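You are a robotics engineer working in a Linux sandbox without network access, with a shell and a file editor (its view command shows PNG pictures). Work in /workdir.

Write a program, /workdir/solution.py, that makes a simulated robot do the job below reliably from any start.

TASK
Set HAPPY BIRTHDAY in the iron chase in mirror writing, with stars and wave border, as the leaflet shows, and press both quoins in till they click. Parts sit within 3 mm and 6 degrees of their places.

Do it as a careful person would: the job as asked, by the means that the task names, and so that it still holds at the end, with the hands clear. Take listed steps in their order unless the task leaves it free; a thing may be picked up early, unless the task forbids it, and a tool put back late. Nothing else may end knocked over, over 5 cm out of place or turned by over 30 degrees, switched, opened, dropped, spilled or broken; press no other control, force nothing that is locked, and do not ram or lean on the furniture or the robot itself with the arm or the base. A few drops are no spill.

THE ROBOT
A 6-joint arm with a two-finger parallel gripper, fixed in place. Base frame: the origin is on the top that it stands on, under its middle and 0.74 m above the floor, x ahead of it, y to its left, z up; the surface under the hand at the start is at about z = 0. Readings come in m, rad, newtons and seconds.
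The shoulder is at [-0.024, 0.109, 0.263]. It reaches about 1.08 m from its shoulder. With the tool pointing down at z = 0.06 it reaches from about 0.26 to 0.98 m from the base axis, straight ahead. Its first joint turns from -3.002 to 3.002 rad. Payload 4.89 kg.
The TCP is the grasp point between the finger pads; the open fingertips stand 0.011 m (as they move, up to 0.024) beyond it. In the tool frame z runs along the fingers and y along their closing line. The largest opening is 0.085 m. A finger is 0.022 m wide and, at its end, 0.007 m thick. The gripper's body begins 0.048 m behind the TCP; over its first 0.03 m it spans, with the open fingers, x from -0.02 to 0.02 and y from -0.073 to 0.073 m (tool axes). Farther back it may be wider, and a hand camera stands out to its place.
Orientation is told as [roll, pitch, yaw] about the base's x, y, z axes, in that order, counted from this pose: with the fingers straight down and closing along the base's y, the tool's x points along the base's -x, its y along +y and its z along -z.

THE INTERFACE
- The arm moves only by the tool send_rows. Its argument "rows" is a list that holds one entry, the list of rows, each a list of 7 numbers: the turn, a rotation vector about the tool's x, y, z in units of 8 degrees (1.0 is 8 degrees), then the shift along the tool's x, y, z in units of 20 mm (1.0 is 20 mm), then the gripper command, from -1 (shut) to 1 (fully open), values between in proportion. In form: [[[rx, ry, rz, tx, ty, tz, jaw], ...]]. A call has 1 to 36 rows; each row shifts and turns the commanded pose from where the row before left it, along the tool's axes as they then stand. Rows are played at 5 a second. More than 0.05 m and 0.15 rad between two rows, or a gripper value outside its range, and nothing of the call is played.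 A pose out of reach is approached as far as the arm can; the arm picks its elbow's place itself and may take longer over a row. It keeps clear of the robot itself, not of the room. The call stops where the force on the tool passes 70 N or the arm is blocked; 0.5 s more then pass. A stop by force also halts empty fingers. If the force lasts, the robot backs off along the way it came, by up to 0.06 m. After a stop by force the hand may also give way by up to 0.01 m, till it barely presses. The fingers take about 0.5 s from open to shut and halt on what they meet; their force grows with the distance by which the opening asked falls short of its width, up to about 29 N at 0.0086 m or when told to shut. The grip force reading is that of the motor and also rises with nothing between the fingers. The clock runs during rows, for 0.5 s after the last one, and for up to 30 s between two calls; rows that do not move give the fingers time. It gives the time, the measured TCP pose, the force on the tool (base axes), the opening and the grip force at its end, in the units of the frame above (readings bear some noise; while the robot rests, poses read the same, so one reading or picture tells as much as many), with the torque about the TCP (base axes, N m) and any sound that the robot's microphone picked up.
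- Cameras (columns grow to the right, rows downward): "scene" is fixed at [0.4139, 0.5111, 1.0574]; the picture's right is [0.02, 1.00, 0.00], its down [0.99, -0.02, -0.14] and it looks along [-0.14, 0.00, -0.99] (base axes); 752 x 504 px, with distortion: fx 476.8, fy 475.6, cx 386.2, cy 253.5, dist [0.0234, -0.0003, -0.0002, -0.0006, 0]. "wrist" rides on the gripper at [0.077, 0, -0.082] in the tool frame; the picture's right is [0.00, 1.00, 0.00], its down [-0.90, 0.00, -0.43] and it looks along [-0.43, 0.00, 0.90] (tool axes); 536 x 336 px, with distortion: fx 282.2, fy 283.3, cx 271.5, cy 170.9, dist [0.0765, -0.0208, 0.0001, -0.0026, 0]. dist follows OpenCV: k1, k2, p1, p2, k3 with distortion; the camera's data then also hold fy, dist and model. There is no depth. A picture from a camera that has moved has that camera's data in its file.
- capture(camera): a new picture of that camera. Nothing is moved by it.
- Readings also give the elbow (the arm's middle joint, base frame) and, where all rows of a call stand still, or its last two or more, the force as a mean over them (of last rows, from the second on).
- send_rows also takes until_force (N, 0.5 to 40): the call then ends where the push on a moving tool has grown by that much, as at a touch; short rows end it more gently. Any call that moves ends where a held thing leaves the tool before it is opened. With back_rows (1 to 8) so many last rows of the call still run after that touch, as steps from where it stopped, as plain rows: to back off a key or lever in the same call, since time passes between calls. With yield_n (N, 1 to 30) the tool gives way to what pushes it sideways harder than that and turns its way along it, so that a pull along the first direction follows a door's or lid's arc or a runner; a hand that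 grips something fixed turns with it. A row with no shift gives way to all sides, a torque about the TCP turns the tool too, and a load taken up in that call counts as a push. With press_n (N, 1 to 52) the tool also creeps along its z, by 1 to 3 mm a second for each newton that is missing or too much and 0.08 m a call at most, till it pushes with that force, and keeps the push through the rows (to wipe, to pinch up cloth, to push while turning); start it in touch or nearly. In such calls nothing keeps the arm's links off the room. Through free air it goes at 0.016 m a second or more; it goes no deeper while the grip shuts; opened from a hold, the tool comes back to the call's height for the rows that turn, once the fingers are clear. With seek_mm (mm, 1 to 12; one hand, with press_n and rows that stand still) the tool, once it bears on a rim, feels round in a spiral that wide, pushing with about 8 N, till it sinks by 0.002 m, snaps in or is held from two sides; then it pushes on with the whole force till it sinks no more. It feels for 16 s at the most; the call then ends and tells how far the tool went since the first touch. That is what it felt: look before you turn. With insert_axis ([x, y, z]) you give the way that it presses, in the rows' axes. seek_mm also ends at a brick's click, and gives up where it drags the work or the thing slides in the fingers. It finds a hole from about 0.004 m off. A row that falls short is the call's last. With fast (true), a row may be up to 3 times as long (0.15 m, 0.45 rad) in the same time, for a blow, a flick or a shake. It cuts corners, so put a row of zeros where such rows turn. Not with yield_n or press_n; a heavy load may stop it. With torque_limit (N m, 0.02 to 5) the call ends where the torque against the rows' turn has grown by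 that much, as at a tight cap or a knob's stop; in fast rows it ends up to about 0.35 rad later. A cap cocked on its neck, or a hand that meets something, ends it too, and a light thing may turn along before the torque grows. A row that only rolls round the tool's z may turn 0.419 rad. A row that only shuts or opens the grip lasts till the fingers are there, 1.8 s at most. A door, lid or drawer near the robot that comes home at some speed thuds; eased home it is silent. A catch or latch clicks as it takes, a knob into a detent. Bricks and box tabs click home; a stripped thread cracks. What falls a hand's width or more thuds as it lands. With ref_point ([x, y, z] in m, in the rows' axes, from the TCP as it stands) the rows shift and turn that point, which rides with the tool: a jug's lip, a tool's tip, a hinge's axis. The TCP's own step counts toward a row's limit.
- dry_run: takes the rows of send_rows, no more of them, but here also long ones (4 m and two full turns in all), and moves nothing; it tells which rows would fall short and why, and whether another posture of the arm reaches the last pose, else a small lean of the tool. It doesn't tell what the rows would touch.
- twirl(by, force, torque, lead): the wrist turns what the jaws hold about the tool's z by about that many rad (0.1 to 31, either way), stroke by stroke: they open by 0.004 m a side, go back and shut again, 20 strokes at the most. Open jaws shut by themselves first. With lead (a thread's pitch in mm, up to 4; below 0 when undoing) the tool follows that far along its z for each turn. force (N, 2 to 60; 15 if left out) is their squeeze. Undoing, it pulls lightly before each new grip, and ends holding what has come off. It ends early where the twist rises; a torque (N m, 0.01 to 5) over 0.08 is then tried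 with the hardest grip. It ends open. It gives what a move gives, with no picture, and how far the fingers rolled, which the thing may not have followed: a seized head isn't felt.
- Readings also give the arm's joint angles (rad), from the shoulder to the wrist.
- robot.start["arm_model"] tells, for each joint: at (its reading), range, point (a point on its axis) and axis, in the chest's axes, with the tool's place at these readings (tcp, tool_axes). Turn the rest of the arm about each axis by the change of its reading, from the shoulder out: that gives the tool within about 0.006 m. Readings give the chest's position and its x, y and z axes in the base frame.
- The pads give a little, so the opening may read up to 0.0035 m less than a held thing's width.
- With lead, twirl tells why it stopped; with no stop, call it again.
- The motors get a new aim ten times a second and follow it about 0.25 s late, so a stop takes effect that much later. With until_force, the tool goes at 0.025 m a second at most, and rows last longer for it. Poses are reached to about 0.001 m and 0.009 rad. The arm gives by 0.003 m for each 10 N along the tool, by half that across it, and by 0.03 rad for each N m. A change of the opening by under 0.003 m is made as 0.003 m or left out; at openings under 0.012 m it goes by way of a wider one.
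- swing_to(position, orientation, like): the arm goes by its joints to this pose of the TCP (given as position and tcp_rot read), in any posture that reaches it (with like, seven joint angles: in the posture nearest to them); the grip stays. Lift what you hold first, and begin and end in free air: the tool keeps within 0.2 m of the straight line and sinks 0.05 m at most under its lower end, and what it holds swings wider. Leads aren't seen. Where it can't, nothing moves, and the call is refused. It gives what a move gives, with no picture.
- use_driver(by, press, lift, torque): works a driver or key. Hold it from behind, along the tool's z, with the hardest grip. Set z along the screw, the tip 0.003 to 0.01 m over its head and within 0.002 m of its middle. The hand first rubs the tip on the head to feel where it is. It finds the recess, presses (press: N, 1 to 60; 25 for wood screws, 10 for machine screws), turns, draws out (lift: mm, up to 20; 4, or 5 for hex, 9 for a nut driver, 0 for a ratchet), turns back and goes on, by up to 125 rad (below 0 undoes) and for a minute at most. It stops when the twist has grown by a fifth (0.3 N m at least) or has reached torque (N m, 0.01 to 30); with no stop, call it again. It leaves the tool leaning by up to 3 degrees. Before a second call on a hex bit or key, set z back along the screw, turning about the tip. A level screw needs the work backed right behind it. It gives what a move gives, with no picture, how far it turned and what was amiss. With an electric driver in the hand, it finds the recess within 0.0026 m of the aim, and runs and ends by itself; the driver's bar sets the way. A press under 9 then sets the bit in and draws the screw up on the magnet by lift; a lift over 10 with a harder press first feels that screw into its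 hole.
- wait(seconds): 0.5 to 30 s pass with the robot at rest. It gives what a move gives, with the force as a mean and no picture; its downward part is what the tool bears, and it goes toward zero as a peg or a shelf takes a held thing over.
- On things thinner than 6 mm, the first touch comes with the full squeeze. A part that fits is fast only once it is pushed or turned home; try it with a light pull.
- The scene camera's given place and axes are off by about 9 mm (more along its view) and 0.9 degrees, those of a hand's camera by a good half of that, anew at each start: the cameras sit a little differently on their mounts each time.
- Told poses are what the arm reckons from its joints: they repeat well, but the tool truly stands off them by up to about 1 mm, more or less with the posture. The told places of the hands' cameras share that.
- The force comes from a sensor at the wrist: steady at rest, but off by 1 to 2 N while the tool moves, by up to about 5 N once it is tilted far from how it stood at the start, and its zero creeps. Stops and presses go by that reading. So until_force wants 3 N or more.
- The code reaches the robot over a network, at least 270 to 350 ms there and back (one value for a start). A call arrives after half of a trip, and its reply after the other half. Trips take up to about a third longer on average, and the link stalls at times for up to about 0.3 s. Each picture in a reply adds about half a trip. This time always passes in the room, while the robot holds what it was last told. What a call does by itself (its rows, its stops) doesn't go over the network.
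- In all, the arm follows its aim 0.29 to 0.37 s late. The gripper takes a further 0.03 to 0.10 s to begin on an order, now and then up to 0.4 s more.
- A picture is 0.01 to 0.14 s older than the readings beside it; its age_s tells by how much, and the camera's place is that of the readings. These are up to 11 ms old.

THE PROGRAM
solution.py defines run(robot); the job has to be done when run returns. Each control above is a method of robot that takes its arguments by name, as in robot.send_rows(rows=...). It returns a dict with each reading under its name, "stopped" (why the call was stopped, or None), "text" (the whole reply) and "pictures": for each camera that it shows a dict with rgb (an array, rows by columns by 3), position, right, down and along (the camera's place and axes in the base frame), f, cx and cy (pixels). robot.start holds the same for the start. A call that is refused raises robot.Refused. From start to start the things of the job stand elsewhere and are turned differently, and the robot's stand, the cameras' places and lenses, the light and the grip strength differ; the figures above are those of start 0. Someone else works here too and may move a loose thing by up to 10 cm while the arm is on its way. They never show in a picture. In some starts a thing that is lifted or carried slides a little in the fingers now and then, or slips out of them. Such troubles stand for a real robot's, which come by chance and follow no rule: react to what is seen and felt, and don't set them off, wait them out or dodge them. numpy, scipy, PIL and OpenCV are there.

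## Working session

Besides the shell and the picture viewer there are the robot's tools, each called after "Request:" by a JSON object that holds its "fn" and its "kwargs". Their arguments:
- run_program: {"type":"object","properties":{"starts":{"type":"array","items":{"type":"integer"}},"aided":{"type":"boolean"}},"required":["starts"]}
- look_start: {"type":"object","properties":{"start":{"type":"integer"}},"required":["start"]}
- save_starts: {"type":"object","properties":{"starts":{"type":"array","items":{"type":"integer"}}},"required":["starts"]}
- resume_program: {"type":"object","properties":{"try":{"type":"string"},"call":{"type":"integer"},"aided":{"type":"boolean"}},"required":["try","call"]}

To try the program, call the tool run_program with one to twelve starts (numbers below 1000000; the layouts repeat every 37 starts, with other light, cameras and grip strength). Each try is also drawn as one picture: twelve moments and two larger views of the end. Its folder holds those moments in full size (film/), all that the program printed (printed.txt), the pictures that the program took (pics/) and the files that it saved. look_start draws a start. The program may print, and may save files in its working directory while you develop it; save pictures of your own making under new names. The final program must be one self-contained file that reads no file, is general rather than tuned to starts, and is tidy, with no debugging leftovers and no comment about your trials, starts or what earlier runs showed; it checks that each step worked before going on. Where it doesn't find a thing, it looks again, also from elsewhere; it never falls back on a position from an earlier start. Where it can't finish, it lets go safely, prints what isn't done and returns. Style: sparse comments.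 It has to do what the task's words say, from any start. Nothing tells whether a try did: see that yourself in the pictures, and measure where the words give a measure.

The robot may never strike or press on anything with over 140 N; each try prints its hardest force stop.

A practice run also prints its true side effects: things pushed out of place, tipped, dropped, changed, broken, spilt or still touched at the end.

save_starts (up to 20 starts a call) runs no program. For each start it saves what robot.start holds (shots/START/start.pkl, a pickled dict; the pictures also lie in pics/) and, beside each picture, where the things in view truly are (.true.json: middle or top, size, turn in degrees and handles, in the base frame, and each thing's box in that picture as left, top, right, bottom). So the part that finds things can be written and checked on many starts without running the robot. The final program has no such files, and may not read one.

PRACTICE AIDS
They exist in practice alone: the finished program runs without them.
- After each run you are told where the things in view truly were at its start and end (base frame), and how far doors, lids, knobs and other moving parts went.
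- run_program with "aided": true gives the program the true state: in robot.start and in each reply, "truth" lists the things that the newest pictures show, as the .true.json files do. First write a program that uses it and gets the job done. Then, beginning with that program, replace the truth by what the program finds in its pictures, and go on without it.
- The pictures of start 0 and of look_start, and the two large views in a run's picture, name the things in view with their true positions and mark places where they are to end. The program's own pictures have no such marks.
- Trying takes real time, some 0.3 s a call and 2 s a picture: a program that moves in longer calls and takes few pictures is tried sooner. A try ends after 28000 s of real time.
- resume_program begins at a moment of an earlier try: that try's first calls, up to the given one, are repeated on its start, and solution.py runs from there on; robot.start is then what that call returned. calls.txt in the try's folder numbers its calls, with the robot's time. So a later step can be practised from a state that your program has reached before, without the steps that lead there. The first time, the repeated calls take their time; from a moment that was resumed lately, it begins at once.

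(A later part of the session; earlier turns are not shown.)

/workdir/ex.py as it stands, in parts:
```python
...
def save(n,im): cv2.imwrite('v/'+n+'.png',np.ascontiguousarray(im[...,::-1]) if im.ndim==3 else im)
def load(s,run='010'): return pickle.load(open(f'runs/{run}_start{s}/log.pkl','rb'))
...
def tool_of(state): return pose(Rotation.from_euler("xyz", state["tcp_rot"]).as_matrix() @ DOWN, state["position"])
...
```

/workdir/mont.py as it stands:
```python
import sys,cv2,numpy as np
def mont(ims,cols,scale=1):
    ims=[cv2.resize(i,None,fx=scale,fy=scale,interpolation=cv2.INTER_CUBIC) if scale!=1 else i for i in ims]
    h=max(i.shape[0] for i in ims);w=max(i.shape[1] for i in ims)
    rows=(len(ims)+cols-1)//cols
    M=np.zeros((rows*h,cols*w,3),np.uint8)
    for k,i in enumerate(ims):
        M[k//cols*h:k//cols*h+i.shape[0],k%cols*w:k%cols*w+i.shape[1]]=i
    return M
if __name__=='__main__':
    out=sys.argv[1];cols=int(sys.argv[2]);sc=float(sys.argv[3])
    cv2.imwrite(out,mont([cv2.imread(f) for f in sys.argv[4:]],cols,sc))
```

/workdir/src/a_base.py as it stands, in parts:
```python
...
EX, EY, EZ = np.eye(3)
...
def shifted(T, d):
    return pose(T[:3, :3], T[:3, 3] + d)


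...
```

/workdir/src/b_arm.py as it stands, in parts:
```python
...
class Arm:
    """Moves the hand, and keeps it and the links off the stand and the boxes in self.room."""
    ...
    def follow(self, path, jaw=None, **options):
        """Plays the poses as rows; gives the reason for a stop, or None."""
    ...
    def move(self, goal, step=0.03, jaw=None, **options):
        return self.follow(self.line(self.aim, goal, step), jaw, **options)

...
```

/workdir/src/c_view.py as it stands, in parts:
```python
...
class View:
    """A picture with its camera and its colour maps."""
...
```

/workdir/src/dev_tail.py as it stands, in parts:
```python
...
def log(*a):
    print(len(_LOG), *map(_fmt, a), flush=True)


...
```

Request:
{"fn": "run_program", "kwargs": {"starts": [0,3], "aided": true}}

```text
start 0: the program ran to its end; ended at 1332 s after 529 calls; force stops 0; side effects: none; picture: runs/011_start0/film.png
truly, at the start (base frame, m): iron chase middle [0.201, 0.59, 0.019], turned 45.0 degrees; star block middle [-0.012, 0.49, 0.021], turned 51.0 degrees; letter h block middle [0.039, 0.525, 0.021], turned 0.0 degrees; letter a block middle [0.377, 0.627, 0.021], turned 85.0 degrees; letter p block middle [0.271, 0.375, 0.012], turned -119.0 degrees; letter p block middle [0.016, 0.589, 0.021], turned -87.0 degrees; letter y block middle [0.333, 0.848, 0.021], turned -55.0 degrees; star block middle [0.433, 0.866, 0.021], turned 174.0 degrees; letter b block middle [0.261, 0.764, 0.021], turned 39.0 degrees; letter i block middle [0.272, 0.439, 0.012], turned 43.0 degrees; letter r block middle [0.295, 0.896, 0.021], turned 113.0 degrees; letter t block middle [0.012, 0.433, 0.021], turned -118.0 degrees; letter h block middle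 [0.453, 0.764, 0.021], turned 53.0 degrees; letter d block middle [-0.033, 0.34, 0.021], turned 130.0 degrees; letter a block middle [0.377, 0.711, 0.021], turned 82.0 degrees; letter y block middle [-0.098, 0.441, 0.021], turned 176.0 degrees
truly, at the end (base frame, m): iron chase middle [0.202, 0.591, 0.019], turned 45.0 degrees; star block middle [0.218, 0.671, 0.029], turned 45.0 degrees; letter h block middle [0.204, 0.657, 0.029], turned 45.0 degrees; letter a block middle [0.191, 0.644, 0.029], turned 45.0 degrees; letter p block middle [0.165, 0.618, 0.029], turned 45.0 degrees; letter p block middle [0.178, 0.631, 0.029], turned 45.0 degrees; letter y block middle [0.151, 0.604, 0.029], turned 45.0 degrees; star block middle [0.136, 0.589, 0.029], turned 45.0 degrees; letter b block middle [0.256, 0.636, 0.029], turned 45.0 degrees; letter i block middle [0.246, 0.625, 0.029], turned 45.0 degrees; letter r block middle [0.234, 0.614, 0.029], turned 45.0 degrees; letter t block middle [0.222, 0.602, 0.029], turned 45.0 degrees; letter h block middle [0.211, 0.59, 0.029], turned 45.0 degrees; letter d block middle [0.198, 0.577, 0.029], turned 45.0 degrees; letter a block middle [0.186, 0.565, 0.029], turned 45.0 degrees; letter y block middle [0.172, 0.551, 0.029], turned 45.0 degrees
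  0.6 -0.2 -0.3]
408 confirm quoin True <quoin e0.72 v1 flat > [-0.  -0.  11.7  0.5  0.1 -0. ]
410 grip 34.0m 34.0m [ 0.  -2.   2.3 -0.2  0.1 -0.1]
Looking again: stopped in row 4: the held thing left the tool; the commanded pose is now the measured one
411 trouble 979.50
435 part <S e0.60 L0.91 v5 sure flat > [-164.5  -85.    16. ] [  -0.    0. 1000.]
435 part <E e0.60 L0.95 v5 sure flat > [221.9 -20.   16. ] [  -0.   -0. 1000.]
435 part <quoin e0.47 v3 sure flat [0.51, 0.41, 0.29, 0.28]> [169.8 166.1   6.5] [    0.    -0. -1000.]
435 part <N e0.57 L0.95 v5 flat > [165.5 -20.1  16. ] [  -0.   -0. 1000.]
435 part <quoin e0.81 v3 sure flat [0.78, 0.54, 0.4, 0.33]> [-181.9   62.5   15.5] [   0.    0. 1000.]
437 confirm quoin True <quoin e0.68 v1 flat > [ 0.   0.  -8.2 -0.4 -0.4 -0. ]
439 grip 34.0m 34.0m [ 2.   2.  -3.1  0.3 -0.3  0.2]
442 inspect True <quoin e0.32 v1 > [-0.1 -3.   0.1] [0.  0.2 0.3]
442 chase 0.29 [-3.4 -8.1 -0.1  0.7  0.3  0.8]
443 steer [ 0.1 -0.6 -0. ]
444 steer [-0.2 -0.  -0. ]
445 sink True 4.4m [0.1 0.5] [-1.4, 0.5, -2.1]
448 seated quoin True <quoin e0.44 v1 > [  3.6  -0.6 -20.5  -1.6   0.2  -0.2] 0.40
Looking again: 'quoin' cannot be taken where it lies
448 trouble 1078.20
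472 part <S e0.60 L0.91 v5 sure flat > [-164.4  -85.2   16. ] [  -0.    0. 1000.]
472 part <E e0.60 L0.95 v5 sure flat > [221.9 -20.   16. ] [  -0.   -0. 1000.]
472 part <N e0.61 L0.95 v5 flat > [165.6 -20.3  16. ] [   0.   -0. 1000.]
472 part <quoin e0.45 v3 sure flat [0.49, 0.39, 0.36, 0.33]> [169.6 166.6   6.5] [    0.    -0. -1000.]
Looking again: 'quoin' cannot be taken where it lies
472 trouble 1154.80
501 part <S e0.60 L0.91 v5 sure flat > [-164.4  -85.2   16. ] [  -0.    0. 1000.]
501 part <E e0.60 L0.95 v5 sure flat > [221.9 -20.   16. ] [  -0.   -0. 1000.]
501 part <N e0.62 L0.95 v5 flat > [165.6 -20.3  16. ] [  -0.    0. 1000.]
501 part <quoin e0.56 v5 sure flat [0.58, 0.46, 0.39, 0.36]> [169.6 166.3   6.5] [   -0.    -0. -1000.]
Looking again: 'quoin' cannot be taken where it lies
501 trouble 1247.30
529 part <S e0.60 L0.91 v5 sure flat > [-164.4  -85.2   16. ] [  -0.    0. 1000.]
529 part <E e0.60 L0.95 v5 sure flat > [221.9 -20.   16. ] [  -0.   -0. 1000.]
529 part <N e0.66 L0.95 v5 flat > [165.4 -20.1  16. ] [   0.   -0. 1000.]
529 part <quoin e0.54 v5 sure flat [0.55, 0.46, 0.43, 0.42]> [169.8 166.4   6.5] [   -0.    -0. -1000.]
Looking again: 'quoin' cannot be taken where it lies
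529 trouble 1331.70
done 17 0 1331.7
cpu 199 calls 529 pictures 172

start 3: the program ran to its end; ended at 1506 s after 642 calls; force stops 0; side effects: none; picture: runs/011_start3/film.png
truly, at the start (base frame, m): iron chase middle [0.244, -0.591, 0.019], turned -4.0 degrees; star block middle [0.45, -0.271, 0.021], turned -101.0 degrees; letter h block middle [0.416, -0.434, 0.021], turned 113.0 degrees; letter a block middle [0.203, -0.785, 0.021], turned 44.0 degrees; letter p block middle [0.193, -0.278, 0.021], turned 29.0 degrees; letter p block middle [0.293, -0.431, 0.021], turned -93.0 degrees; letter y block middle [0.361, -0.798, 0.021], turned 37.0 degrees; star block middle [0.406, -0.865, 0.021], turned 102.0 degrees; letter b block middle [0.355, -0.725, 0.021], turned -96.0 degrees; letter i block middle [0.321, -0.234, 0.021], turned 106.0 degrees; letter r block middle [0.298, -0.877, 0.021], turned -70.0 degrees; letter t block middle [0.234, -0.194, 0.021], turned -121.0 degrees; letter h block middle [0.214, -0.908, 0.021], turned 5.0 degrees; letter d block middle [0.132, -0.471, 0.012], turned -92.0 degrees; letter a block middle [0.218, -0.716, 0.021], turned 140.0 degrees; letter y block middle [0.328, -0.179, 0.018], turned -164.0 degrees
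truly, at the end (base frame, m): iron chase middle [0.244, -0.591, 0.019], turned -5.0 degrees; star block middle [0.315, -0.551, 0.029], turned -5.0 degrees; letter h block middle [0.249, -0.598, 0.029], turned -5.0 degrees; letter a block middle [0.215, -0.595, 0.029], turned -5.0 degrees; letter p block middle [0.24, -0.545, 0.029], turned -5.0 degrees; letter p block middle [0.259, -0.546, 0.029], turned -5.0 degrees; letter y block middle [0.221, -0.543, 0.029], turned -5.0 degrees; star block middle [0.2, -0.541, 0.029], turned -5.0 degrees; letter b block middle [0.314, -0.603, 0.029], turned -5.0 degrees; letter i block middle [0.299, -0.601, 0.029], turned 175.0 degrees; letter r block middle [0.283, -0.6, 0.029], turned -5.0 degrees; letter t block middle [0.266, -0.599, 0.029], turned -5.0 degrees; letter h block middle [0.296, -0.549, 0.029], turned -5.0 degrees; letter d block middle [0.232, -0.596, 0.029], turned -5.0 degrees; letter a block middle [0.278, -0.548, 0.029], turned -5.0 degrees; letter y block middle [0.196, -0.594, 0.029], turned -5.0 degrees
re flat [0.73, 0.58, 0.45, 0.36]> [-1.5 -3.1  2.4 -0.1  0.4  0.4]
592 confirm quoin True <quoin e0.67 v1 flat > [-0.  -0.  -0.7 -0.1 -0.3  0. ]
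594 grip 34.0m 34.0m [ 0.  -3.   0.2 -0.3  0.   0.5]
597 inspect True <quoin e0.40 v1 > [ 0.  17.1 -0.1] [-0.5  0.8  0.3]
597 chase 0.67 [ -7.7   1.3 -15.7  -0.1  -1.   -0.6]
598 steer [-0.  -0.9  0. ]
599 steer [0.6 0.2 0. ]
600 sink True 3.1m [-0.9  0.8] [-3.0, 2.8, 0.1]
603 seated quoin True <quoin e0.76 v1 > [ 12.1 -29.5   0.5  -0.9   0.3   1.9] 0.70
603 shift <quoin e0.55 v4 sure flat [0.62, 0.53, 0.35, 0.32]> [1000.    0.   -0.] lean 0.87 0.50 to [   0.    0. 1000.] [-120.    60.    15.5]
605 confirm quoin True <quoin e0.87 v1 flat > [-13.4  -0.    0.   -0.    0.1   1.3]
607 grip 34.0m 34.0m [-2.1 -0.4  1.6  0.4  0.4  0.3]
610 inspect True <quoin e0.91 v1 > [ 0.   0.4 -0. ] [-0.7  0.  -0.6]
620 staged <quoin e0.64 v3 sure flat [0.65, 0.54, 0.47, 0.34]> [ 1.5  0.6 -4.8 -1.   0.1  0.1]
622 confirm quoin True <quoin e0.82 v1 flat > [ 0.  -0.  -6.6  0.5 -0.3 -0. ]
624 grip 34.0m 34.0m [ 0.   5.  -0.3  0.4 -0.2 -0.4]
627 inspect True <quoin e0.66 v1 > [ 0.  65.9 -0.1] [-0.3 -0.4  1.6]
627 chase 0.80 [ 1.  11.6  8.1  0.9  0.5 -0.5]
628 steer [ 0.4 -1.5  0. ]
629 steer [-0.  -0.4  0. ]
630 steer [-0.  -0.4  0. ]
632 sink True 2.9m [0.  0.1] [-0.1, 1.2, -0.5]
635 seated quoin True <quoin e0.80 v1 > [  4.4  -3.3 -15.5  -1.1   0.3   0.3] 0.60
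638 press 10 [ 0.9  0.5 11.2] [-0.1, 1.3, 1.2] [1.0, 0.0, 0.0], [0.0, 1.0, 0.0], [0.0, 0.0, 1.0]]
stopped in row 18: the force on the tool changed by as much as was asked; the commanded pose now lies on the row's line, as far along as the tool got
639 press 20 [ 1.   0.5 11.2] [-0.1, 1.3, 1.4] [[1.0, 0.0, 0.0], [0.0, 1.0, 0.0], [0.0, 0.0, 1.0]]
stopped in row 6: the force on the tool changed by as much as was asked; the commanded pose now lies on the row's line, as far along as the tool got
640 press 30 [ 0.7  0.6 11.2] [0.0, 1.3, 1.6] [[1.0, 0.0, 0.0], [0.0, 1.0, 0.0], [0.0, 0.0, 1.0]]
stopped in row 6: the force on the tool changed by as much as was asked; the commanded pose now lies on the row's line, as far along as the tool got
641 press 40 [ 0.8  0.6 11.2] [0.1, 1.1, 1.8] [[1.0, 0.0, 0.0], [0.0, 1.0, 0.0], [0.0, 0.0, 1.0]]
stopped in row 6: the force on the tool changed by as much as was asked; the commanded pose now lies on the row's line, as far along as the tool got
Looking again: the quoin did not click
642 trouble 1505.50
done 18 0 1505.5
cpu 183 calls 642 pictures 198
```

View /workdir/runs/011_start3/film.png

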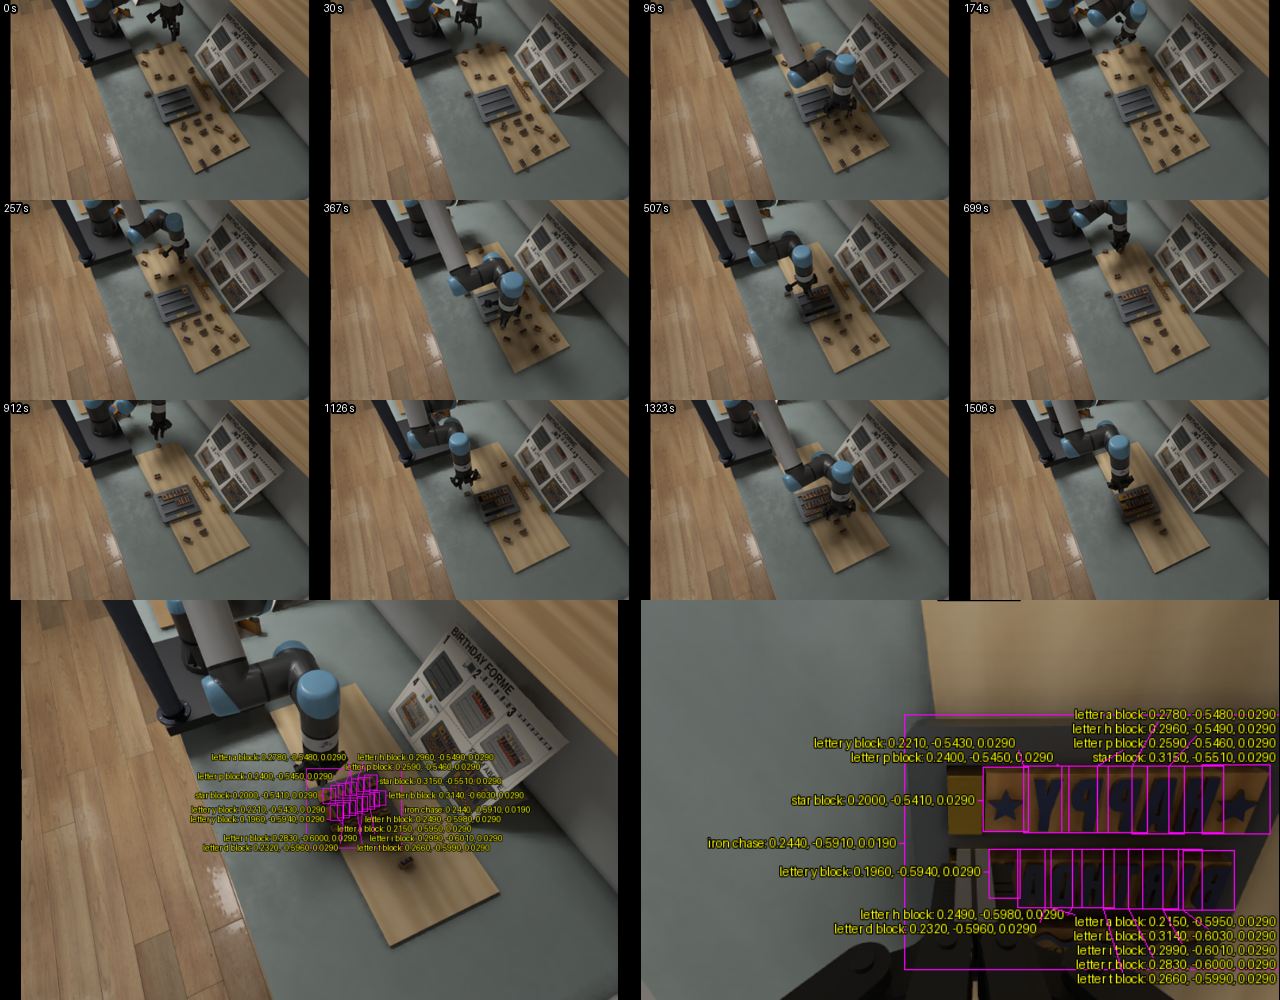

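```bash
cd /workdir; cut -c1-170 runs/011_start3/printed.txt | head -215 | grep -v steer
```

```text
Trying another viewpoint: no free path
69 part <wave e0.53 v3 sure flat [0.63, 0.63, 0.63, 0.49]> [-0.3 95.2 16. ] [   0.   -0. 1000.]
69 part <A e0.78 L0.97 v2 sure flat > [155.7 -92.   16. ] [   0.    0. 1000.]
69 part <P e0.66 L0.97 v3 sure flat > [-129.3  -16.7   16. ] [   0.    0. 1000.]
69 part <S e0.61 L0.96 v2 sure flat > [-165.1  -84.8   16. ] [  -0.   -0. 1000.]
69 part <N e0.58 L0.95 v5 flat > [164.5 -20.   16. ] [  -0.   -0. 1000.]
69 part <E e0.58 L0.93 v5 sure flat > [221.7 -19.8  16. ] [  -0.   -0. 1000.]
69 part <B e0.83 L0.98 v1 sure flat > [164.9  45.3  16. ] [   0.   -0. 1000.]
69 part <quoin e0.61 v3 sure flat [0.66, 0.54, 0.5, 0.36]> [156.1 139.9  13.5] [1000.    0.   -0.]
69 part <Y e0.88 L0.98 v2 sure flat > [237.7  50.8  16. ] [   0.    0. 1000.]
69 part <* e0.62 L0.96 v2 sure flat > [304.6  95.7  16. ] [   0.    0. 1000.]
69 part <R e0.63 L0.96 v3 sure flat > [316.7 -11.9  16. ] [  -0.   -0. 1000.]
69 part <quoin e0.55 v4 sure flat [0.62, 0.53, 0.35, 0.32]> [ -7.9 136.4  13.5] [1000.    0.   -0.]
69 part <A e0.79 L0.96 v4 sure flat > [ 224.6 -106.9   16. ] [  -0.    0. 1000.]
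69 part <H e0.56 L0.91 v5 flat > [347.7 -95.9  16. ] [   0.   -0. 1000.]
69 part <H e0.89 L0.99 v1 sure flat > [-125.9  105.8   16. ] [  -0.   -0. 1000.]
69 part <* e0.72 L0.96 v2 sure flat > [-289.3  140.1   16. ] [   0.    0. 1000.]
69 part <I e0.82 L0.98 v3 sure flat > [-326.5   11.2   16. ] [  -0.    0. 1000.]
69 part <P e0.94 L0.98 v1 sure flat > [-282.4 -117.    16. ] [  -0.   -0. 1000.]
69 part <?15 e0.41 v3 sure [0.53, 0.41, 0.4, 0.4]> [-379.3   20.4    5.8] [-947.9 -295.9 -118. ]
69 part <T e0.79 L0.97 v3 sure flat > [-366.1  -75.8   16. ] [   0.    0. 1000.]
71 confirm * True <* e0.71 L0.95 v1 flat > [ 0.  -0.   3.   0.5  0.1  0. ]
73 grip 34.0m 34.0m [-0.  -4.  -1.7  0.9 -0.6  0.1]
76 inspect True <* e0.47 L0.85 v1 > [-0.  18.5 -0.1] [ 0.5 -0.5  1. ]
76 chase 0.43 [-7.7  3.4 -1.9 -0.6  0.3  0.4]
81 sink True -0.3m [-4.6  0.5] [0.4, 1.1, 0.7]
83 slide True 0.7m [-160.7  685.2  802.9]
86 seated * True <* e0.65 L0.96 v1 > [  5.5 -18.4   8.7  -0.5  -0.    0.7] 0.47
86 shift <H e0.56 L0.91 v5 flat > [   0.   -0. 1000.] lean 0.98 0.98 to [   0.    0. 1000.] [-210.   90.   16.]
88 confirm H True <H e0.87 L0.92 v1 flat > [-0.   0.  -1.5 -0.   0.6 -0. ]
90 grip 17.9m 18.0m [ 1.9 -3.5 -0.7  0.6 -0.4 -0.5]
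93 inspect True <H e0.58 L0.76 v1 > [ 0.  20.9 -0. ] [-1.9  0.   2.6]
99 staged <H e0.82 L0.98 v1 sure flat > [-2.1  2.  -0.4 -0.3 -0.1 -1. ]
101 confirm H True <H e0.78 L0.92 v1 flat > [ 0.   0.   1.8 -0.5 -0.2 -0. ]
103 grip 34.0m 34.0m [-0.   2.   5.4  0.1  0.3 -0. ]
106 inspect True <H e0.55 L0.80 v1 > [ 0.  55.3 -0. ] [ 1.7  0.8 -1.6]
106 chase 0.38 [-3.9  9.3 -0.3  0.3 -0.2 -0.4]
110 inspect True <H e0.67 L0.83 v1 > [-0.2  3.1  0.2] [-1.9 -0.5  2.3]
110 chase 0.38 [-0.1  3.2  0.2 -0.2 -0.1  0.2]
112 sink True 1.2m [-4.9  0.6] [-0.3, 0.8, 1.2]
114 slide True 0.9m [-1.3  0.6  0.8]
117 seated H True <H e0.91 L0.98 v1 > [ -0.3 -38.   -6.   -0.8   0.3   0.5] 0.38
119 confirm A True <A e0.82 L0.97 v1 flat > [-0.   0.  -3.8  0.   0.2  0. ]
121 grip 34.0m 34.0m [ 4.   0.   3.4 -0.3  0.5 -0.3]
Looking again: stopped in row 4: the held thing left the tool; the commanded pose is now the measured one
122 trouble 308.50
140 part <wave e0.53 v3 sure flat [0.63, 0.63, 0.63, 0.49]> [-0.3 95.2 16. ] [   0.   -0. 1000.]
140 part <P e0.66 L0.93 v3 sure flat > [-129.   -17.2   16. ] [   0.    0. 1000.]
140 part <S e0.61 L0.93 v2 sure flat > [-164.8  -85.1   16. ] [  -0.   -0. 1000.]
140 part <E e0.58 L0.94 v5 sure flat > [221.8 -20.   16. ] [  -0.   -0. 1000.]
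140 part <B e0.83 L0.97 v1 sure flat > [164.6  44.9  16. ] [   0.   -0. 1000.]
140 part <quoin e0.61 v3 sure flat [0.66, 0.54, 0.5, 0.36]> [156.1 139.9  13.5] [1000.    0.   -0.]
140 part <Y e0.88 L0.98 v2 sure flat > [237.7  50.8  16. ] [   0.    0. 1000.]
140 part <* e0.62 L0.96 v2 sure flat > [304.6  95.7  16. ] [   0.    0. 1000.]
140 part <R e0.63 L0.96 v3 sure flat > [316.6 -12.1  16. ] [  -0.   -0. 1000.]
140 part <quoin e0.55 v4 sure flat [0.62, 0.53, 0.35, 0.32]> [ -7.9 136.4  13.5] [1000.    0.   -0.]
140 part <A e0.79 L0.97 v4 sure flat > [ 224.7 -106.9   16. ] [  -0.   -0. 1000.]
140 part <H e0.89 L0.99 v1 sure flat > [-125.9  105.8   16. ] [  -0.   -0. 1000.]
140 part <I e0.82 L0.98 v3 sure flat > [-326.5   11.2   16. ] [  -0.    0. 1000.]
140 part <P e0.94 L0.98 v1 sure flat > [-282.4 -117.    16. ] [  -0.   -0. 1000.]
140 part <?15 e0.41 v3 sure [0.53, 0.41, 0.4, 0.4]> [-379.3   20.4    5.8] [-947.9 -295.9 -118. ]
140 part <T e0.79 L0.97 v3 sure flat > [-366.1  -75.8   16. ] [   0.    0. 1000.]
140 part <A e0.75 L0.96 v3 sure flat > [156.4 -93.2  16. ] [  -0.    0. 1000.]
140 part <N e0.63 L0.96 v5 flat > [164.6 -20.   16. ] [  -0.    0. 1000.]
142 confirm A True <A e0.84 L0.98 v1 flat > [0.  0.  0.5 0.2 0.3 0. ]
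144 grip 34.0m 34.0m [2.  0.  2.6 0.5 0.  0.1]
147 inspect True <A e0.63 L0.75 v1 > [-0.2 18.   0.2] [ 0.4 -0.4  1.2]
147 chase 0.60 [-13.4  -7.1  -1.7   0.4   0.4   0.8]
149 sink True 7.6m [-4.2  0.3] [-0.2, 0.7, 0.8]
151 slide True 0.7m [-1.8 -0.   0.3]
154 seated A True <A e0.73 L0.91 v1 > [ 4.4 -5.   5.6 -2.4  0.2  0.4] 0.62
156 confirm P True <P e0.89 L0.97 v1 flat > [-0.  -0.   3.1 -0.6  0.2 -0. ]
158 grip 34.0m 34.0m [-2.   2.   4.2  0.2  0.8  0.1]
161 inspect False <P e0.51 L0.66 v1 > [-0.  75.6  0.1] [-2.2  0.2  4.1]
161 chase 0.37 [-5.6 -4.  -3.   0.2 -0.3 -0.7]
165 inspect False <P e0.56 L0.66 v1 > [ 0.1 73.  -0.1] [0.6 0.3 1.3]
165 chase 0.38 [-1.4 -1.4  0.5 -0.1  0.3  0.1]
169 inspect False <P e0.52 L0.66 v1 > [-0.  86.5  0.1] [0.3 0.5 1.3]
169 chase 0.38 [-0.8 -0.7 -0.3  0.   0.  -0.1]
171 sink True 4.1m [-3.9 -0.1] [-0.4, 0.4, 1.4]
173 slide True 1.9m [-1.7  0.7  0.7]
174 slide True 1.4m [-3.1  1.5  0.5]
177 seated P True <P e0.87 L0.99 v1 > [  2.1 -17.7   3.6  -1.1   0.1  -0.3] 0.44
177 shift <P e0.94 L0.98 v1 sure flat > [  -0.   -0. 1000.] lean 1.00 1.00 to [   0.    0. 1000.] [-120.   -0.   16.]
179 confirm P True <P e0.91 L0.99 v1 flat > [-0.  -0.  -4.4  0.   0.  -0. ]
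181 grip 19.1m 19.0m [-0.   0.   2.5 -0.5  0.5  0.9]
184 inspect True <P e0.70 L0.90 v1 > [ 0.   5.2 -0.1] [-0.9  0.2  0.9]
190 staged <P e0.92 L0.98 v1 sure flat > [ 0.2  0.  -1.9  0.1 -0.6 -1.2]
192 confirm P True <P e0.72 L0.93 v1 flat > [-0.   0.   0.8 -0.6 -0.   0. ]
194 grip 34.0m 34.0m [-0.   2.   3.1  0.1 -0.4  0.1]
197 inspect True <P e0.51 L0.81 v1 > [ 0.  51.4 -0. ] [-0.1  0.3 -0.4]
197 chase 0.40 [ 0.3 -6.9  2.5 -0.6  0.1  0.2]
200 sink True 2.0m [-3.5  0.4] [-0.2, 0.3, 1.0]
202 slide True 1.1m [-1.9  0.   0.3]
205 seated P True <P e0.95 L0.99 v1 > [-0.9  1.9 -7.3  0.3  0.1 -0.2] 0.50
207 confirm Y True <Y e0.86 L0.98 v1 flat > [ 0.  -0.  -1.7 -0.2 -0.3 -0. ]
209 grip 34.0m 34.0m [-0.  -4.  -3.7 -0.1  0.3  0.2]
212 inspect True <Y e0.61 L0.82 v1 > [ 0.1 51.2 -0.1] [-0.1 -0.1  0.8]
212 chase 0.37 [-5.2 -8.9  0.9  0.6  0.1  0.3]
214 sink True 1.2m [-3.6  0.1] [-0.4, 0.5, 1.5]
216 slide True 0.7m [-1.7 -0.3  0.1]
219 seated Y True <Y e0.91 L0.99 v1 > [  9.  -16.6  -5.4  -0.2  -0.2   0.1] 0.42
219 shift <* e0.62 L0.96 v2 sure flat > [   0.    0. 1000.] lean 0.98 0.98 to [   0.    0. 1000.] [-120.   -0.   16.]
221 confirm * True <* e0.74 L0.97 v1 flat > [-0.   0.  -1.9  0.4 -0.  -0. ]
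223 grip 34.0m 34.0m [ 1.7  1.5 -1.9 -0.3  0.1 -0.3]
226 inspect True <* e0.35 L0.85 v1 > [ 0.  22.5 -0. ] [-0.2  0.5  0.1]
232 staged <* e0.72 L0.99 v1 sure flat > [-4.9  0.5  0.8  0.2 -0.9  0.8]
234 confirm * True <* e0.75 L0.98 v1 flat > [ 0.   0.  -4.6  0.3  0.2  0. ]
236 grip 34.0m 34.0m [-5.   0.  -0.2 -0.1  0.1  0.1]
239 inspect True <* e0.61 L0.83 v1 > [-0.1  5.7 -0. ] [ 0.8 -0.3  1.3]
239 chase 0.59 [ 5.9  2.6 -0.1  1.  -0.1  1. ]
244 sink True 9.8m [-4.2 -0.2] [-0.3, 0.3, 0.9]
245 seek None 0.3m [-7.6  0.9]
247 slide True 7.8m [1.1 0.2 2.9]
248 slide True 1.0m [-0.1  0.1  2.8]
251 seated * True <* e0.69 L0.96 v1 > [-1.5 -3.8 -1.6 -0.8  0.5  0.3] 0.59
Looking again: the arm fell short
252 trouble 601.90
270 part <wave e0.53 v3 sure flat [0.63, 0.63, 0.63, 0.49]> [-0.9 95.2 16. ] [   0.   -0. 1000.]
270 part <S e0.61 L0.94 v2 sure flat > [-165.2  -85.3   16. ] [  -0.   -0. 1000.]
270 part <E e0.58 L0.91 v5 sure flat > [221.5 -19.8  16. ] [  -0.   -0. 1000.]
270 part <B e0.83 L0.95 v1 sure flat > [164.4  44.9  16. ] [   0.   -0. 1000.]
270 part <quoin e0.61 v3 sure flat [0.66, 0.54, 0.5, 0.36]> [155.9 140.   13.5] [1000.    0.   -0.]
270 part <R e0.63 L0.95 v3 sure flat > [316.4 -11.9  16. ] [  -0.   -0. 1000.]
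270 part <quoin e0.55 v4 sure flat [0.62, 0.53, 0.35, 0.32]> [ -7.7 136.1  13.5] [1000.    0.   -0.]
270 part <A e0.79 L0.88 v4 sure flat > [ 223.8 -106.8   16. ] [  -0.   -0. 1000.]
270 part <H e0.89 L0.99 v1 sure flat > [-125.9  105.8   16. ] [  -0.   -0. 1000.]
270 part <I e0.82 L0.98 v3 sure flat > [-326.5   11.2   16. ] [  -0.    0. 1000.]
270 part <?15 e0.41 v3 sure [0.53, 0.41, 0.4, 0.4]> [-379.3   20.4    5.8] [-947.9 -295.9 -118. ]
270 part <T e0.79 L0.97 v3 sure flat > [-366.1  -75.8   16. ] [   0.    0. 1000.]
270 part <N e0.57 L0.95 v5 flat > [164.3 -20.2  16. ] [  -0.   -0. 1000.]
272 confirm B True <B e0.89 L0.96 v1 flat > [-0.  -0.   1.5 -0.6 -0.   0. ]
274 grip 34.0m 34.0m [-2.  -2.  -0.2  0.6  0.4 -0.5]
277 inspect True <B e0.69 L0.89 v1 > [ 0.1 47.1 -0.1] [-0.4  0.4  3.1]
277 chase 0.39 [-1.6 -3.  -2.5 -0.4 -0.2  0.6]
279 sink True 8.9m [-3.3  0.2] [-0.6, 1.2, 0.9]
280 seek stopped in row 3: it sank and bears again, or is held from two sides; the commanded pose is now the measured one -0.8m [-2.6  0.4]
282 slide True -0.4m [-1.   0.5 -0.3]
285 seated B True <B e0.87 L0.92 v1 > [  0.4 -39.2   8.9   0.3   0.5   0.3] 0.61
287 confirm I True <I e0.95 L0.98 v1 flat > [ 0.   0.   2.3  0.5  0.2 -0. ]
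289 grip 34.0m 34.0m [ 2.  -2.   2.8 -0.7  0.  -0.5]
292 inspect True <I e0.86 L0.91 v1 > [ 0.  16.4 -0. ] [-0.2  0.4 -0.2]
292 chase 0.77 [ 3.4 -1.5 -1.3  0.7 -0.1 -0. ]
297 sink True 10.9m [-3.4 -1. ] [-0.4, 0.7, 0.4]
298 seek stopped in row 3: it sank and bears again, or is held from two sides; the commanded pose is now the measured one -0.2m [-5.3  1.6]
300 slide True -0.1m [-1.4  0.3  0.3]
303 seated I True <I e0.93 L0.99 v1 > [ 3.1 -4.4  8.6  0.1  0.9 -0.8] 0.80
305 confirm R True <R e0.87 L0.98 v1 flat > [-0.  -0.  -3.7 -0.2 -0.3  0. ]
307 grip 34.0m 34.0m [ 3.   0.   2.  -0.4  0.   0.7]
310 inspect True <R e0.64 L0.77 v1 > [ 0.  37.7  0. ] [-0.5 -0.2  1.5]
310 chase 0.62 [-6.5  2.   0.6  0.1 -0.1  0.5]
313 sink False -1.3m [-3.3  0. ] [-0.3, 1.5, 3.1]
315 slide True -0.3m [-2.1  0.1 -0. ]
318 seated R True <R e0.80 L0.98 v1 > [  6.4 -46.8   8.1  -0.8   0.6   0.6] 0.70
318 shift <T e0.79 L0.97 v3 sure flat > [   0.    0. 1000.] lean 0.98 0.98 to [   0.    0. 1000.] [-120.   -0.   16.]
320 confirm T True <T e0.85 L0.99 v1 flat > [ 0.  -0.   6.4 -0.3 -0.4 -0. ]
322 grip 15.2m 15.0m [ 0.2 -1.5 -1.1 -0.2 -0.1  0.8]
325 inspect True <T e0.49 L0.85 v1 > [-0.1  4.9 -0. ] [-1.7  0.6  2.5]
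331 staged <T e0.92 L0.99 v1 sure flat > [-0.9 -1.9  0.3  0.5 -0.2 -2.6]
333 confirm T True <T e0.90 L0.98 v1 flat > [-0.  -0.   1.9 -0.1 -0.2  0. ]
335 grip 34.0m 34.0m [ 4.   0.   2.4  0.3  0.7 -0.2]
338 inspect True <T e0.70 L0.84 v1 > [-0.4 36.5  0.5] [-0.7  0.5  0.2]
338 chase 0.71 [-5.6  0.5  1.2  0.   0.1 -0.1]
342 sink True -0.4m [-4.2  0.5] [-0.5, 0.1, 0.7]
344 slide True -0.1m [-2.   0.9 -0. ]
347 seated T True <T e0.94 L0.99 v1 > [ 9.1 -3.8 -4.5 -0.9  0.1 -0.1] 0.58
347 shift <H e0.89 L0.99 v1 sure flat > [  -0.   -0. 1000.] lean 0.98 0.98 to [   0.    0. 1000.] [-120.   -0.   16.]
349 confirm H True <H e0.87 L0.97 v1 flat > [ 0.  -0.   1.8  0.4  0.4 -0. ]
351 grip 17.9m 18.0m [-2.5 -3.5  2.8  0.4 -0.4 -0.4]
354 inspect True <H e0.67 L0.84 v1 > [ 0.  18.3  0.2] [-1.   0.4  1.7]
368 staged <H e0.61 L0.94 v5 flat > [-2.7 -2.9  2.4  0.4  0.5 -1.5]
370 confirm H True <H e0.74 L0.93 v1 flat > [-0.   0.   3.7 -0.4  0.1 -0. ]
372 grip 34.0m 34.0m [-0.   0.   1.   0.1  0.4 -0.1]
375 inspect False <H e0.59 L0.75 v1 > [ 0.1 39.2 -0.1] [0.2 0.8 0.7]
375 chase 0.73 [ 2.8 -2.7 -1.6 -0.2  0.  -0.3]
377 sink True 10.2m [-4.4 -0.1] [-0.4, 0.9, 1.4]
378 seek stopped in row 3: it sank and bears again, or is held from two sides; the commanded pose is now the measured one 0.6m [-4.   0.3]
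380 slide True -0.3m [-1.5  0.9  0.3]
383 seated H True <H e0.94 L0.99 v1 > [  2.1 -21.4   0.1  -0.3   0.2  -0.1] 0.70
383 shift <?15 e0.41 v3 sure [0.53, 0.41, 0.4, 0.4]> [-947.9 -295.9 -118. ] lean 0.98 0.98 to [-1000.     0.     0.] [-180.   90.   12.]
385 confirm ? True <?15 e0.44 v1 > [29.  -5.9 -4.5 -0.8  2.6 -0.4]
387 grip 20.5m 23.0m [ 2.2  1.6 -2.7  0.2 -0.1  0.2]
390 inspect True <?15 e0.68 v1 > [ -0.1 103.3  -0. ] [-0.6 -1.   0.3]
396 staged <Y e0.87 L0.99 v1 sure flat > [1.7 1.  2.8 1.8 0.3 0.1]
Looking again: 'D' is not found
396 trouble 937.50
Trying another viewpoint: no free path
436 part <wave e0.53 v3 sure flat [0.63, 0.63, 0.63, 0.49]> [ 0.1 95.6 16. ] [   0.   -0. 1000.]
436 part <S e0.61 L0.96 v2 sure flat > [-165.3  -85.1   16. ] [  -0.   -0. 1000.]
436 part <E e0.58 L0.91 v5 sure flat > [221.8 -20.   16. ] [  -0.   -0. 1000.]
436 part <quoin e0.61 v3 sure flat [0.66, 0.54, 0.5, 0.36]> [155.7 140.3  13.5] [1000.    0.    0.]
436 part <quoin e0.55 v4 sure flat [0.62, 0.53, 0.35, 0.32]> [ -8.3 136.7  13.5] [1000.    0.   -0.]
436 part <A e0.79 L0.96 v4 sure flat > [ 225. -107.   16.] [  -0.   -0. 1000.]
```

```bash
cd /workdir; cat >> ex.py <<'E'
def rl(run,s): return pickle.load(open(f'runs/{run}_start{s}/log.pkl','rb'))
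def view_at(L,i,o):
    a=[r for n,k,r in L[:i] if 'position' in r][-1]
    return View(L[i][2]['pictures']['wrist'],o,(tool_of(a),a['opening']))
E
cat > /tmp/a.py <<'E'
exec(open('/workdir/ex.py').read())
for s in (3,0):
    st,L=rl('011',s)
    keys=set()
    for i,(n,k,r) in enumerate(L):
        for q in r:
            if q not in keys and i>3:print(i+1,q,str(r[q])[:150])
            keys.add(q)
        if any(w in r['text'] for w in('click','thud','sound')):print(i+1,[l for l in r['text'].split('\n') if 'sound' in l or 'click' in l or 'thud' in l])
st,L=rl('011',3)
for i in (106,161,165):
    n,k,r=L[i];print(i+1,len(k['rows'][0]),r['stopped'][:60],r['force'],r['position'],L[i-2][2]['position'],np.array(k['rows'][0])[:2].round(2))
ims=[L[i-1][2]['pictures']['wrist']['rgb'] for i in (76,106,161,277,597,635)]
save('q',mont(ims,3,1))
E
python3 /tmp/a.py; grep -v "steer\| part " runs/011_start3/printed.txt | tail -62 | head -36 | cut -c1-150
```

```text
502 sink True 10.6m [-3.8 -0.1] [-0.2, 1.5, 0.9]
503 seek stopped in row 3: it sank and bears again, or is held from two sides; the commanded pose is now the measured one 0.6m [-4.1  0.7]
505 slide True 1.3m [-1.7  0.8  0.4]
508 seated A True <A e0.86 L0.99 v1 > [  2.7 -31.9  16.3  -2.4   0.7  -0.1] 0.58
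510 confirm Y True <Y e0.74 L0.96 v1 flat > [-0.   0.   1.9 -0.1 -0.2 -0. ]
512 grip 34.0m 34.0m [ 2.   1.  -1.6 -0.3 -0.3  0.4]
515 inspect True <Y e0.72 L0.94 v1 > [ 0.1 75.  -0.2] [-0.8 -0.5  0.5]
515 chase 0.53 [-0.5 -8.4 -2.6 -1.4 -0.5  0.5]
517 sink True 10.1m [-3.7 -0.3] [-0.6, 0.6, 1.0]
518 seek stopped in row 3: it sank and bears again, or is held from two sides; the commanded pose is now the measured one 0.1m [-3.8  0.6]
520 slide True -0.4m [-3.   0.5  0.4]
523 seated Y True <Y e0.89 L0.99 v1 > [-2.3  1.4  3.7 -3.   0.7 -0.4] 0.62
523 shift <wave e0.53 v3 sure flat [0.63, 0.63, 0.63, 0.49]> [   0.   -0. 1000.] lean 0.77 0.77 to [   0.    0. 1000.] [-180.   60.   16.]
525 confirm wave True <wave e0.66 v1 flat > [ 0.  -0.   0.4  1.8  0.2  0. ]
527 grip 16.8m 17.0m [ 1.6  5.1 -0.5  0.5 -0.2 -0.5]
530 inspect False <wave e0.14 v1 > [0.1 0.8 0.1] [-0.2 -0.7 -0.4]
540 staged <wave e0.49 v3 sure flat [0.63, 0.63, 0.3, 0.28]> [ 2.3  2.   1.9  0.1 -0.1  3.5]
542 confirm wave True <wave e0.55 v1 flat > [-0.   0.   2.2 -0.7 -0.2 -0. ]
544 grip 16.8m 17.0m [ 2.   2.   3.3  0.2 -0.1 -0.1]
547 inspect True <wave e0.72 v1 > [ 0.  -0.   1.1] [-0.7  0.1  0.4]
547 chase 0.60 [-9.4 -3.1  1.4 -0.8  0.6  0.2]
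549 sink False 5.6m [-2.9 -0.6] [-0.3, 0.5, -0.1]
550 slide False -1.8m [-3.1  1.3  0.7]
551 level False [-0.3  6.4 -3.8  1.4 -0.3  5. ] [-0.11, -0.02, 0.02]
552 down [-0.3 -1.6 -2.8  1.3 -0.2 -1. ] [-0.16, -0.06, 0.02]
555 seated wave False <wave e0.21 v1 > [-0.4 19.5 -0.2  0.2 -0.4 -0.5] 0.67
Looking again: 'wave' does not sit in its place
555 trouble 1284.40
573 shift <quoin e0.61 v3 sure flat [0.66, 0.54, 0.5, 0.36]> [1000.    0.   -0.] lean 0.87 0.50 to [   0.    0. 1000.] [-120.    60.    15.5]
575 confirm quoin True <quoin e0.75 v1 flat > [-19.6  -0.    0.    0.    0.3   1.1]
577 grip 34.0m 34.0m [-1.2 -2.4  1.3  0.5 -0.6  0.2]
580 inspect True <quoin e0.88 v1 > [ 0.  -1.3 -0. ] [-0.3  0.  -0.3]
590 staged <quoin e0.72 v3 sure flat [0.73, 0.58, 0.45, 0.36]> [-1.5 -3.1  2.4 -0.1  0.4  0.4]
592 confirm quoin True <quoin e0.67 v1 flat > [-0.  -0.  -0.7 -0.1 -0.3  0. ]
594 grip 34.0m 34.0m [ 0.  -3.   0.2 -0.3  0.   0.5]
597 inspect True <quoin e0.40 v1 > [ 0.  17.1 -0.1] [-0.5  0.8  0.3]Traceback (most recent call last):
  File "/tmp/a.py", line 3, in <module>
    st,L=rl('011',s)
         ~~^^^^^^^^^
  File "<string>", line 22, in rl
FileNotFoundError: [Errno 2] No such file or directory: 'runs/011_start3/log.pkl'
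```

View /workdir/v/q.png

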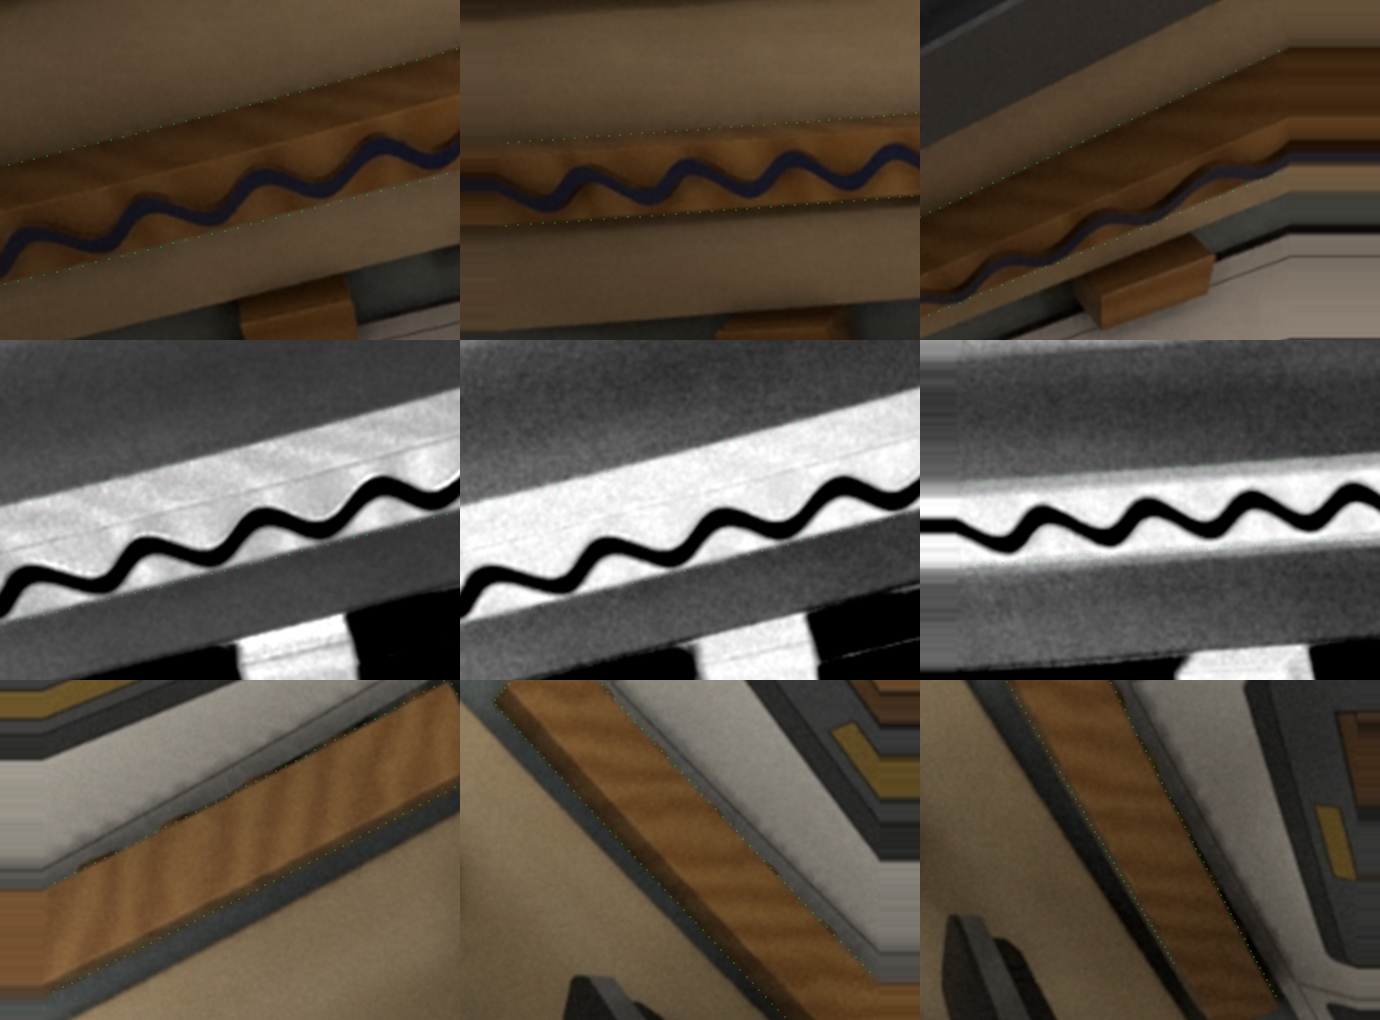

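```bash
cd /workdir; ls runs/011_start3; ls runs/011_start3/pics | wc -l; ls runs/011_start3/pics | sed -n '1,8p;100,104p'; ls runs/011_start3/pics | tail -3; ls -la runs/010_start2/log.pkl; cat runs/011_start3/pics/$(ls runs/011_start3/pics | grep json | sed -n 50p) | head -c 700; sed -n '70,80p' runs/011_start3/calls.txt; grep -n -i "click\|thud\|sound" runs/011_start*/printed.txt runs/011_start*/calls.txt | head
```

```text
calls.txt
film
film.png
pics
printed.txt
solution.py
400
000_scene.json
000_scene.png
000_wrist.json
000_wrist.png
001_scene.json
001_scene.png
003_wrist.json
003_wrist.png
154_wrist.png
157_wrist.json
157_wrist.png
159_wrist.json
159_wrist.png
684_wrist.png
692_wrist.json
692_wrist.png
-rw-r--r-- 1 agent agent 29977813 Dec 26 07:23 runs/010_start2/log.pkl
{"position": [0.222, -0.7171, 0.2597], "right": [0.0005, -1.0, 0.0046], "down": [-1.0, -0.0005, -0.0007], "along": [0.0007, -0.0046, -1.0], "f": 282.2, "cx": 271.5, "cy": 170.9, "fy": 283.3, "dist": [0.0765, -0.0208, 0.0001, -0.0026, 0], "model": "radial", "age_s": 0.054}70 200.7 s send_rows
71 201.1 s capture
72 204.9 s send_rows
73 206.5 s send_rows
74 208.3 s send_rows
75 216.0 s send_rows
76 216.3 s capture
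77 218.8 s send_rows
78 220.1 s send_rows
79 221.2 s send_rows
80 222.4 s send_rows
runs/011_start3/printed.txt:313:Looking again: the quoin did not click
```

```bash
cd /workdir; cat src/a_base.py src/b_arm.py > solution.py; cat >> solution.py <<'E'
def run(robot):
    arm=Arm(robot);arm.jaw=0
    print(robot.start['text'])
    for f in (8,12,16,20,25,30,36,44):
        arm.follow([arm.aim]*8,press_n=f)
        print(f,arm.state['position'],arm.state['force'],arm.state['stopped'],{k:v for k,v in arm.state.items() if k not in robot.start},[l for l in arm.state['text'].split('\n') if 'sound' in l or 'click' in l])
    print(arm.state['text'])
    arm.move(shifted(arm.tool,EZ*.06),jaw=.06)
    robot.capture(camera='wrist')
E
```

```text
(no output)
```

Request:
{"fn": "resume_program", "kwargs": {"try": "011_start3", "call": 638, "aided": true}}

```text
start 3: the program ran to its end; ended at 1521 s after 10 calls; force stops 0; side effects: none; picture: runs/012_start3/film.png
truly, at the start (base frame, m): iron chase middle [0.244, -0.591, 0.019], turned -4.0 degrees; star block middle [0.45, -0.271, 0.021], turned -101.0 degrees; letter h block middle [0.416, -0.434, 0.021], turned 113.0 degrees; letter a block middle [0.203, -0.785, 0.021], turned 44.0 degrees; letter p block middle [0.193, -0.278, 0.021], turned 29.0 degrees; letter p block middle [0.293, -0.431, 0.021], turned -93.0 degrees; letter y block middle [0.361, -0.798, 0.021], turned 37.0 degrees; star block middle [0.406, -0.865, 0.021], turned 102.0 degrees; letter b block middle [0.355, -0.725, 0.021], turned -96.0 degrees; letter i block middle [0.321, -0.234, 0.021], turned 106.0 degrees; letter r block middle [0.298, -0.877, 0.021], turned -70.0 degrees; letter t block middle [0.234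, -0.194, 0.021], turned -121.0 degrees; letter h block middle [0.214, -0.908, 0.021], turned 5.0 degrees; letter d block middle [0.132, -0.471, 0.012], turned -92.0 degrees; letter a block middle [0.218, -0.716, 0.021], turned 140.0 degrees; letter y block middle [0.328, -0.179, 0.018], turned -164.0 degrees
truly, at the end (base frame, m): iron chase middle [0.244, -0.591, 0.019], turned -4.0 degrees; star block middle [0.315, -0.551, 0.029], turned -4.0 degrees; letter h block middle [0.249, -0.598, 0.029], turned -4.0 degrees; letter a block middle [0.215, -0.595, 0.029], turned -4.0 degrees; letter p block middle [0.24, -0.545, 0.029], turned -4.0 degrees; letter p block middle [0.259, -0.547, 0.029], turned -4.0 degrees; letter y block middle [0.221, -0.544, 0.029], turned -4.0 degrees; star block middle [0.2, -0.542, 0.029], turned -5.0 degrees; letter b block middle [0.314, -0.603, 0.029], turned -4.0 degrees; letter i block middle [0.299, -0.602, 0.029], turned 176.0 degrees; letter r block middle [0.283, -0.601, 0.029], turned -4.0 degrees; letter t block middle [0.266, -0.599, 0.029], turned -4.0 degrees; letter h block middle [0.296, -0.549, 0.029], turned -4.0 degrees; letter d block middle [0.232, -0.597, 0.029], turned -4.0 degrees; letter a block middle [0.278, -0.548, 0.029], turned -4.0 degrees; letter y block middle [0.196, -0.594, 0.029], turned -4.0 degrees
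time: 1497.7
position: [0.1824, -0.5393, 0.0638]
tcp_rot: [-0.003, -0.005, -1.656]
force: [-0.1, 1.3, 1.2]
moment: [-0.13, -0.03, 0.03]
opening: 0.0
grip_force: 25.5
joint angles: [-1.592, 0.531, 0.0, 2.014, 2.55, 1.574, 0.065]
elbow: [0.0628, -0.2149, 0.6301]
joints allow a turn about the tool's z of: [2.967, -2.967]
chest position: [0.0, 0.0001, 0.2629]
chest axes: [[1.0, 0.0, 0.0], [0.0, 1.0, 0.0], [0.0, 0.0, 1.0]]
stopped in row 18: the force on the tool changed by as much as was asked; the commanded pose now lies on the row's line, as far along as the tool got
8 [0.1824, -0.5394, 0.0636] [0.1, 3.0, 7.7] None {'mean force': [0.02, 3.01, 7.14]} []
12 [0.1823, -0.5394, 0.0635] [-0.2, 4.7, 13.2] None {'mean force': [0.23, 4.11, 11.82]} []
16 [0.1824, -0.5395, 0.0634] [0.0, 5.5, 15.5] None {'mean force': [-0.15, 5.41, 15.31]} []
20 [0.182, -0.5393, 0.0627] [-1.0, 6.1, 18.9] None {'mean force': [-0.54, 6.24, 19.24], 'heard': 'snap'} []
25 [0.182, -0.5393, 0.0627] [-0.9, 7.8, 24.0] None {'mean force': [-0.83, 7.82, 24.26]} []
30 [0.182, -0.5394, 0.0627] [-0.9, 9.3, 29.0] None {'mean force': [-0.87, 9.31, 29.36]} []
36 [0.182, -0.5395, 0.0627] [-0.9, 11.2, 36.6] None {'mean force': [-0.93, 11.12, 35.51]} []
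44 [0.182, -0.5396, 0.0626] [-0.7, 13.0, 41.7] None {'mean force': [-0.96, 13.24, 42.94]} []
time: 1518.5
position: [0.182, -0.5396, 0.0626]
tcp_rot: [-0.004, -0.002, -1.654]
force: [-0.7, 13.0, 41.7]
mean force: [-0.96, 13.24, 42.94]
moment: [0.23, -0.1, 0.06]
opening: 0.0
grip_force: 25.1
joint angles: [-1.592, 0.536, 0.0, 2.011, 2.548, 1.574, 0.063]
elbow: [0.063, -0.217, 0.6291]
joints allow a turn about the tool's z of: [2.967, -2.967]
chest position: [-0.0001, 0.0003, 0.2629]
chest axes: [[1.0, 0.0, 0.0003], [0.0, 1.0, -0.0007], [-0.0003, 0.0007, 1.0]]
```

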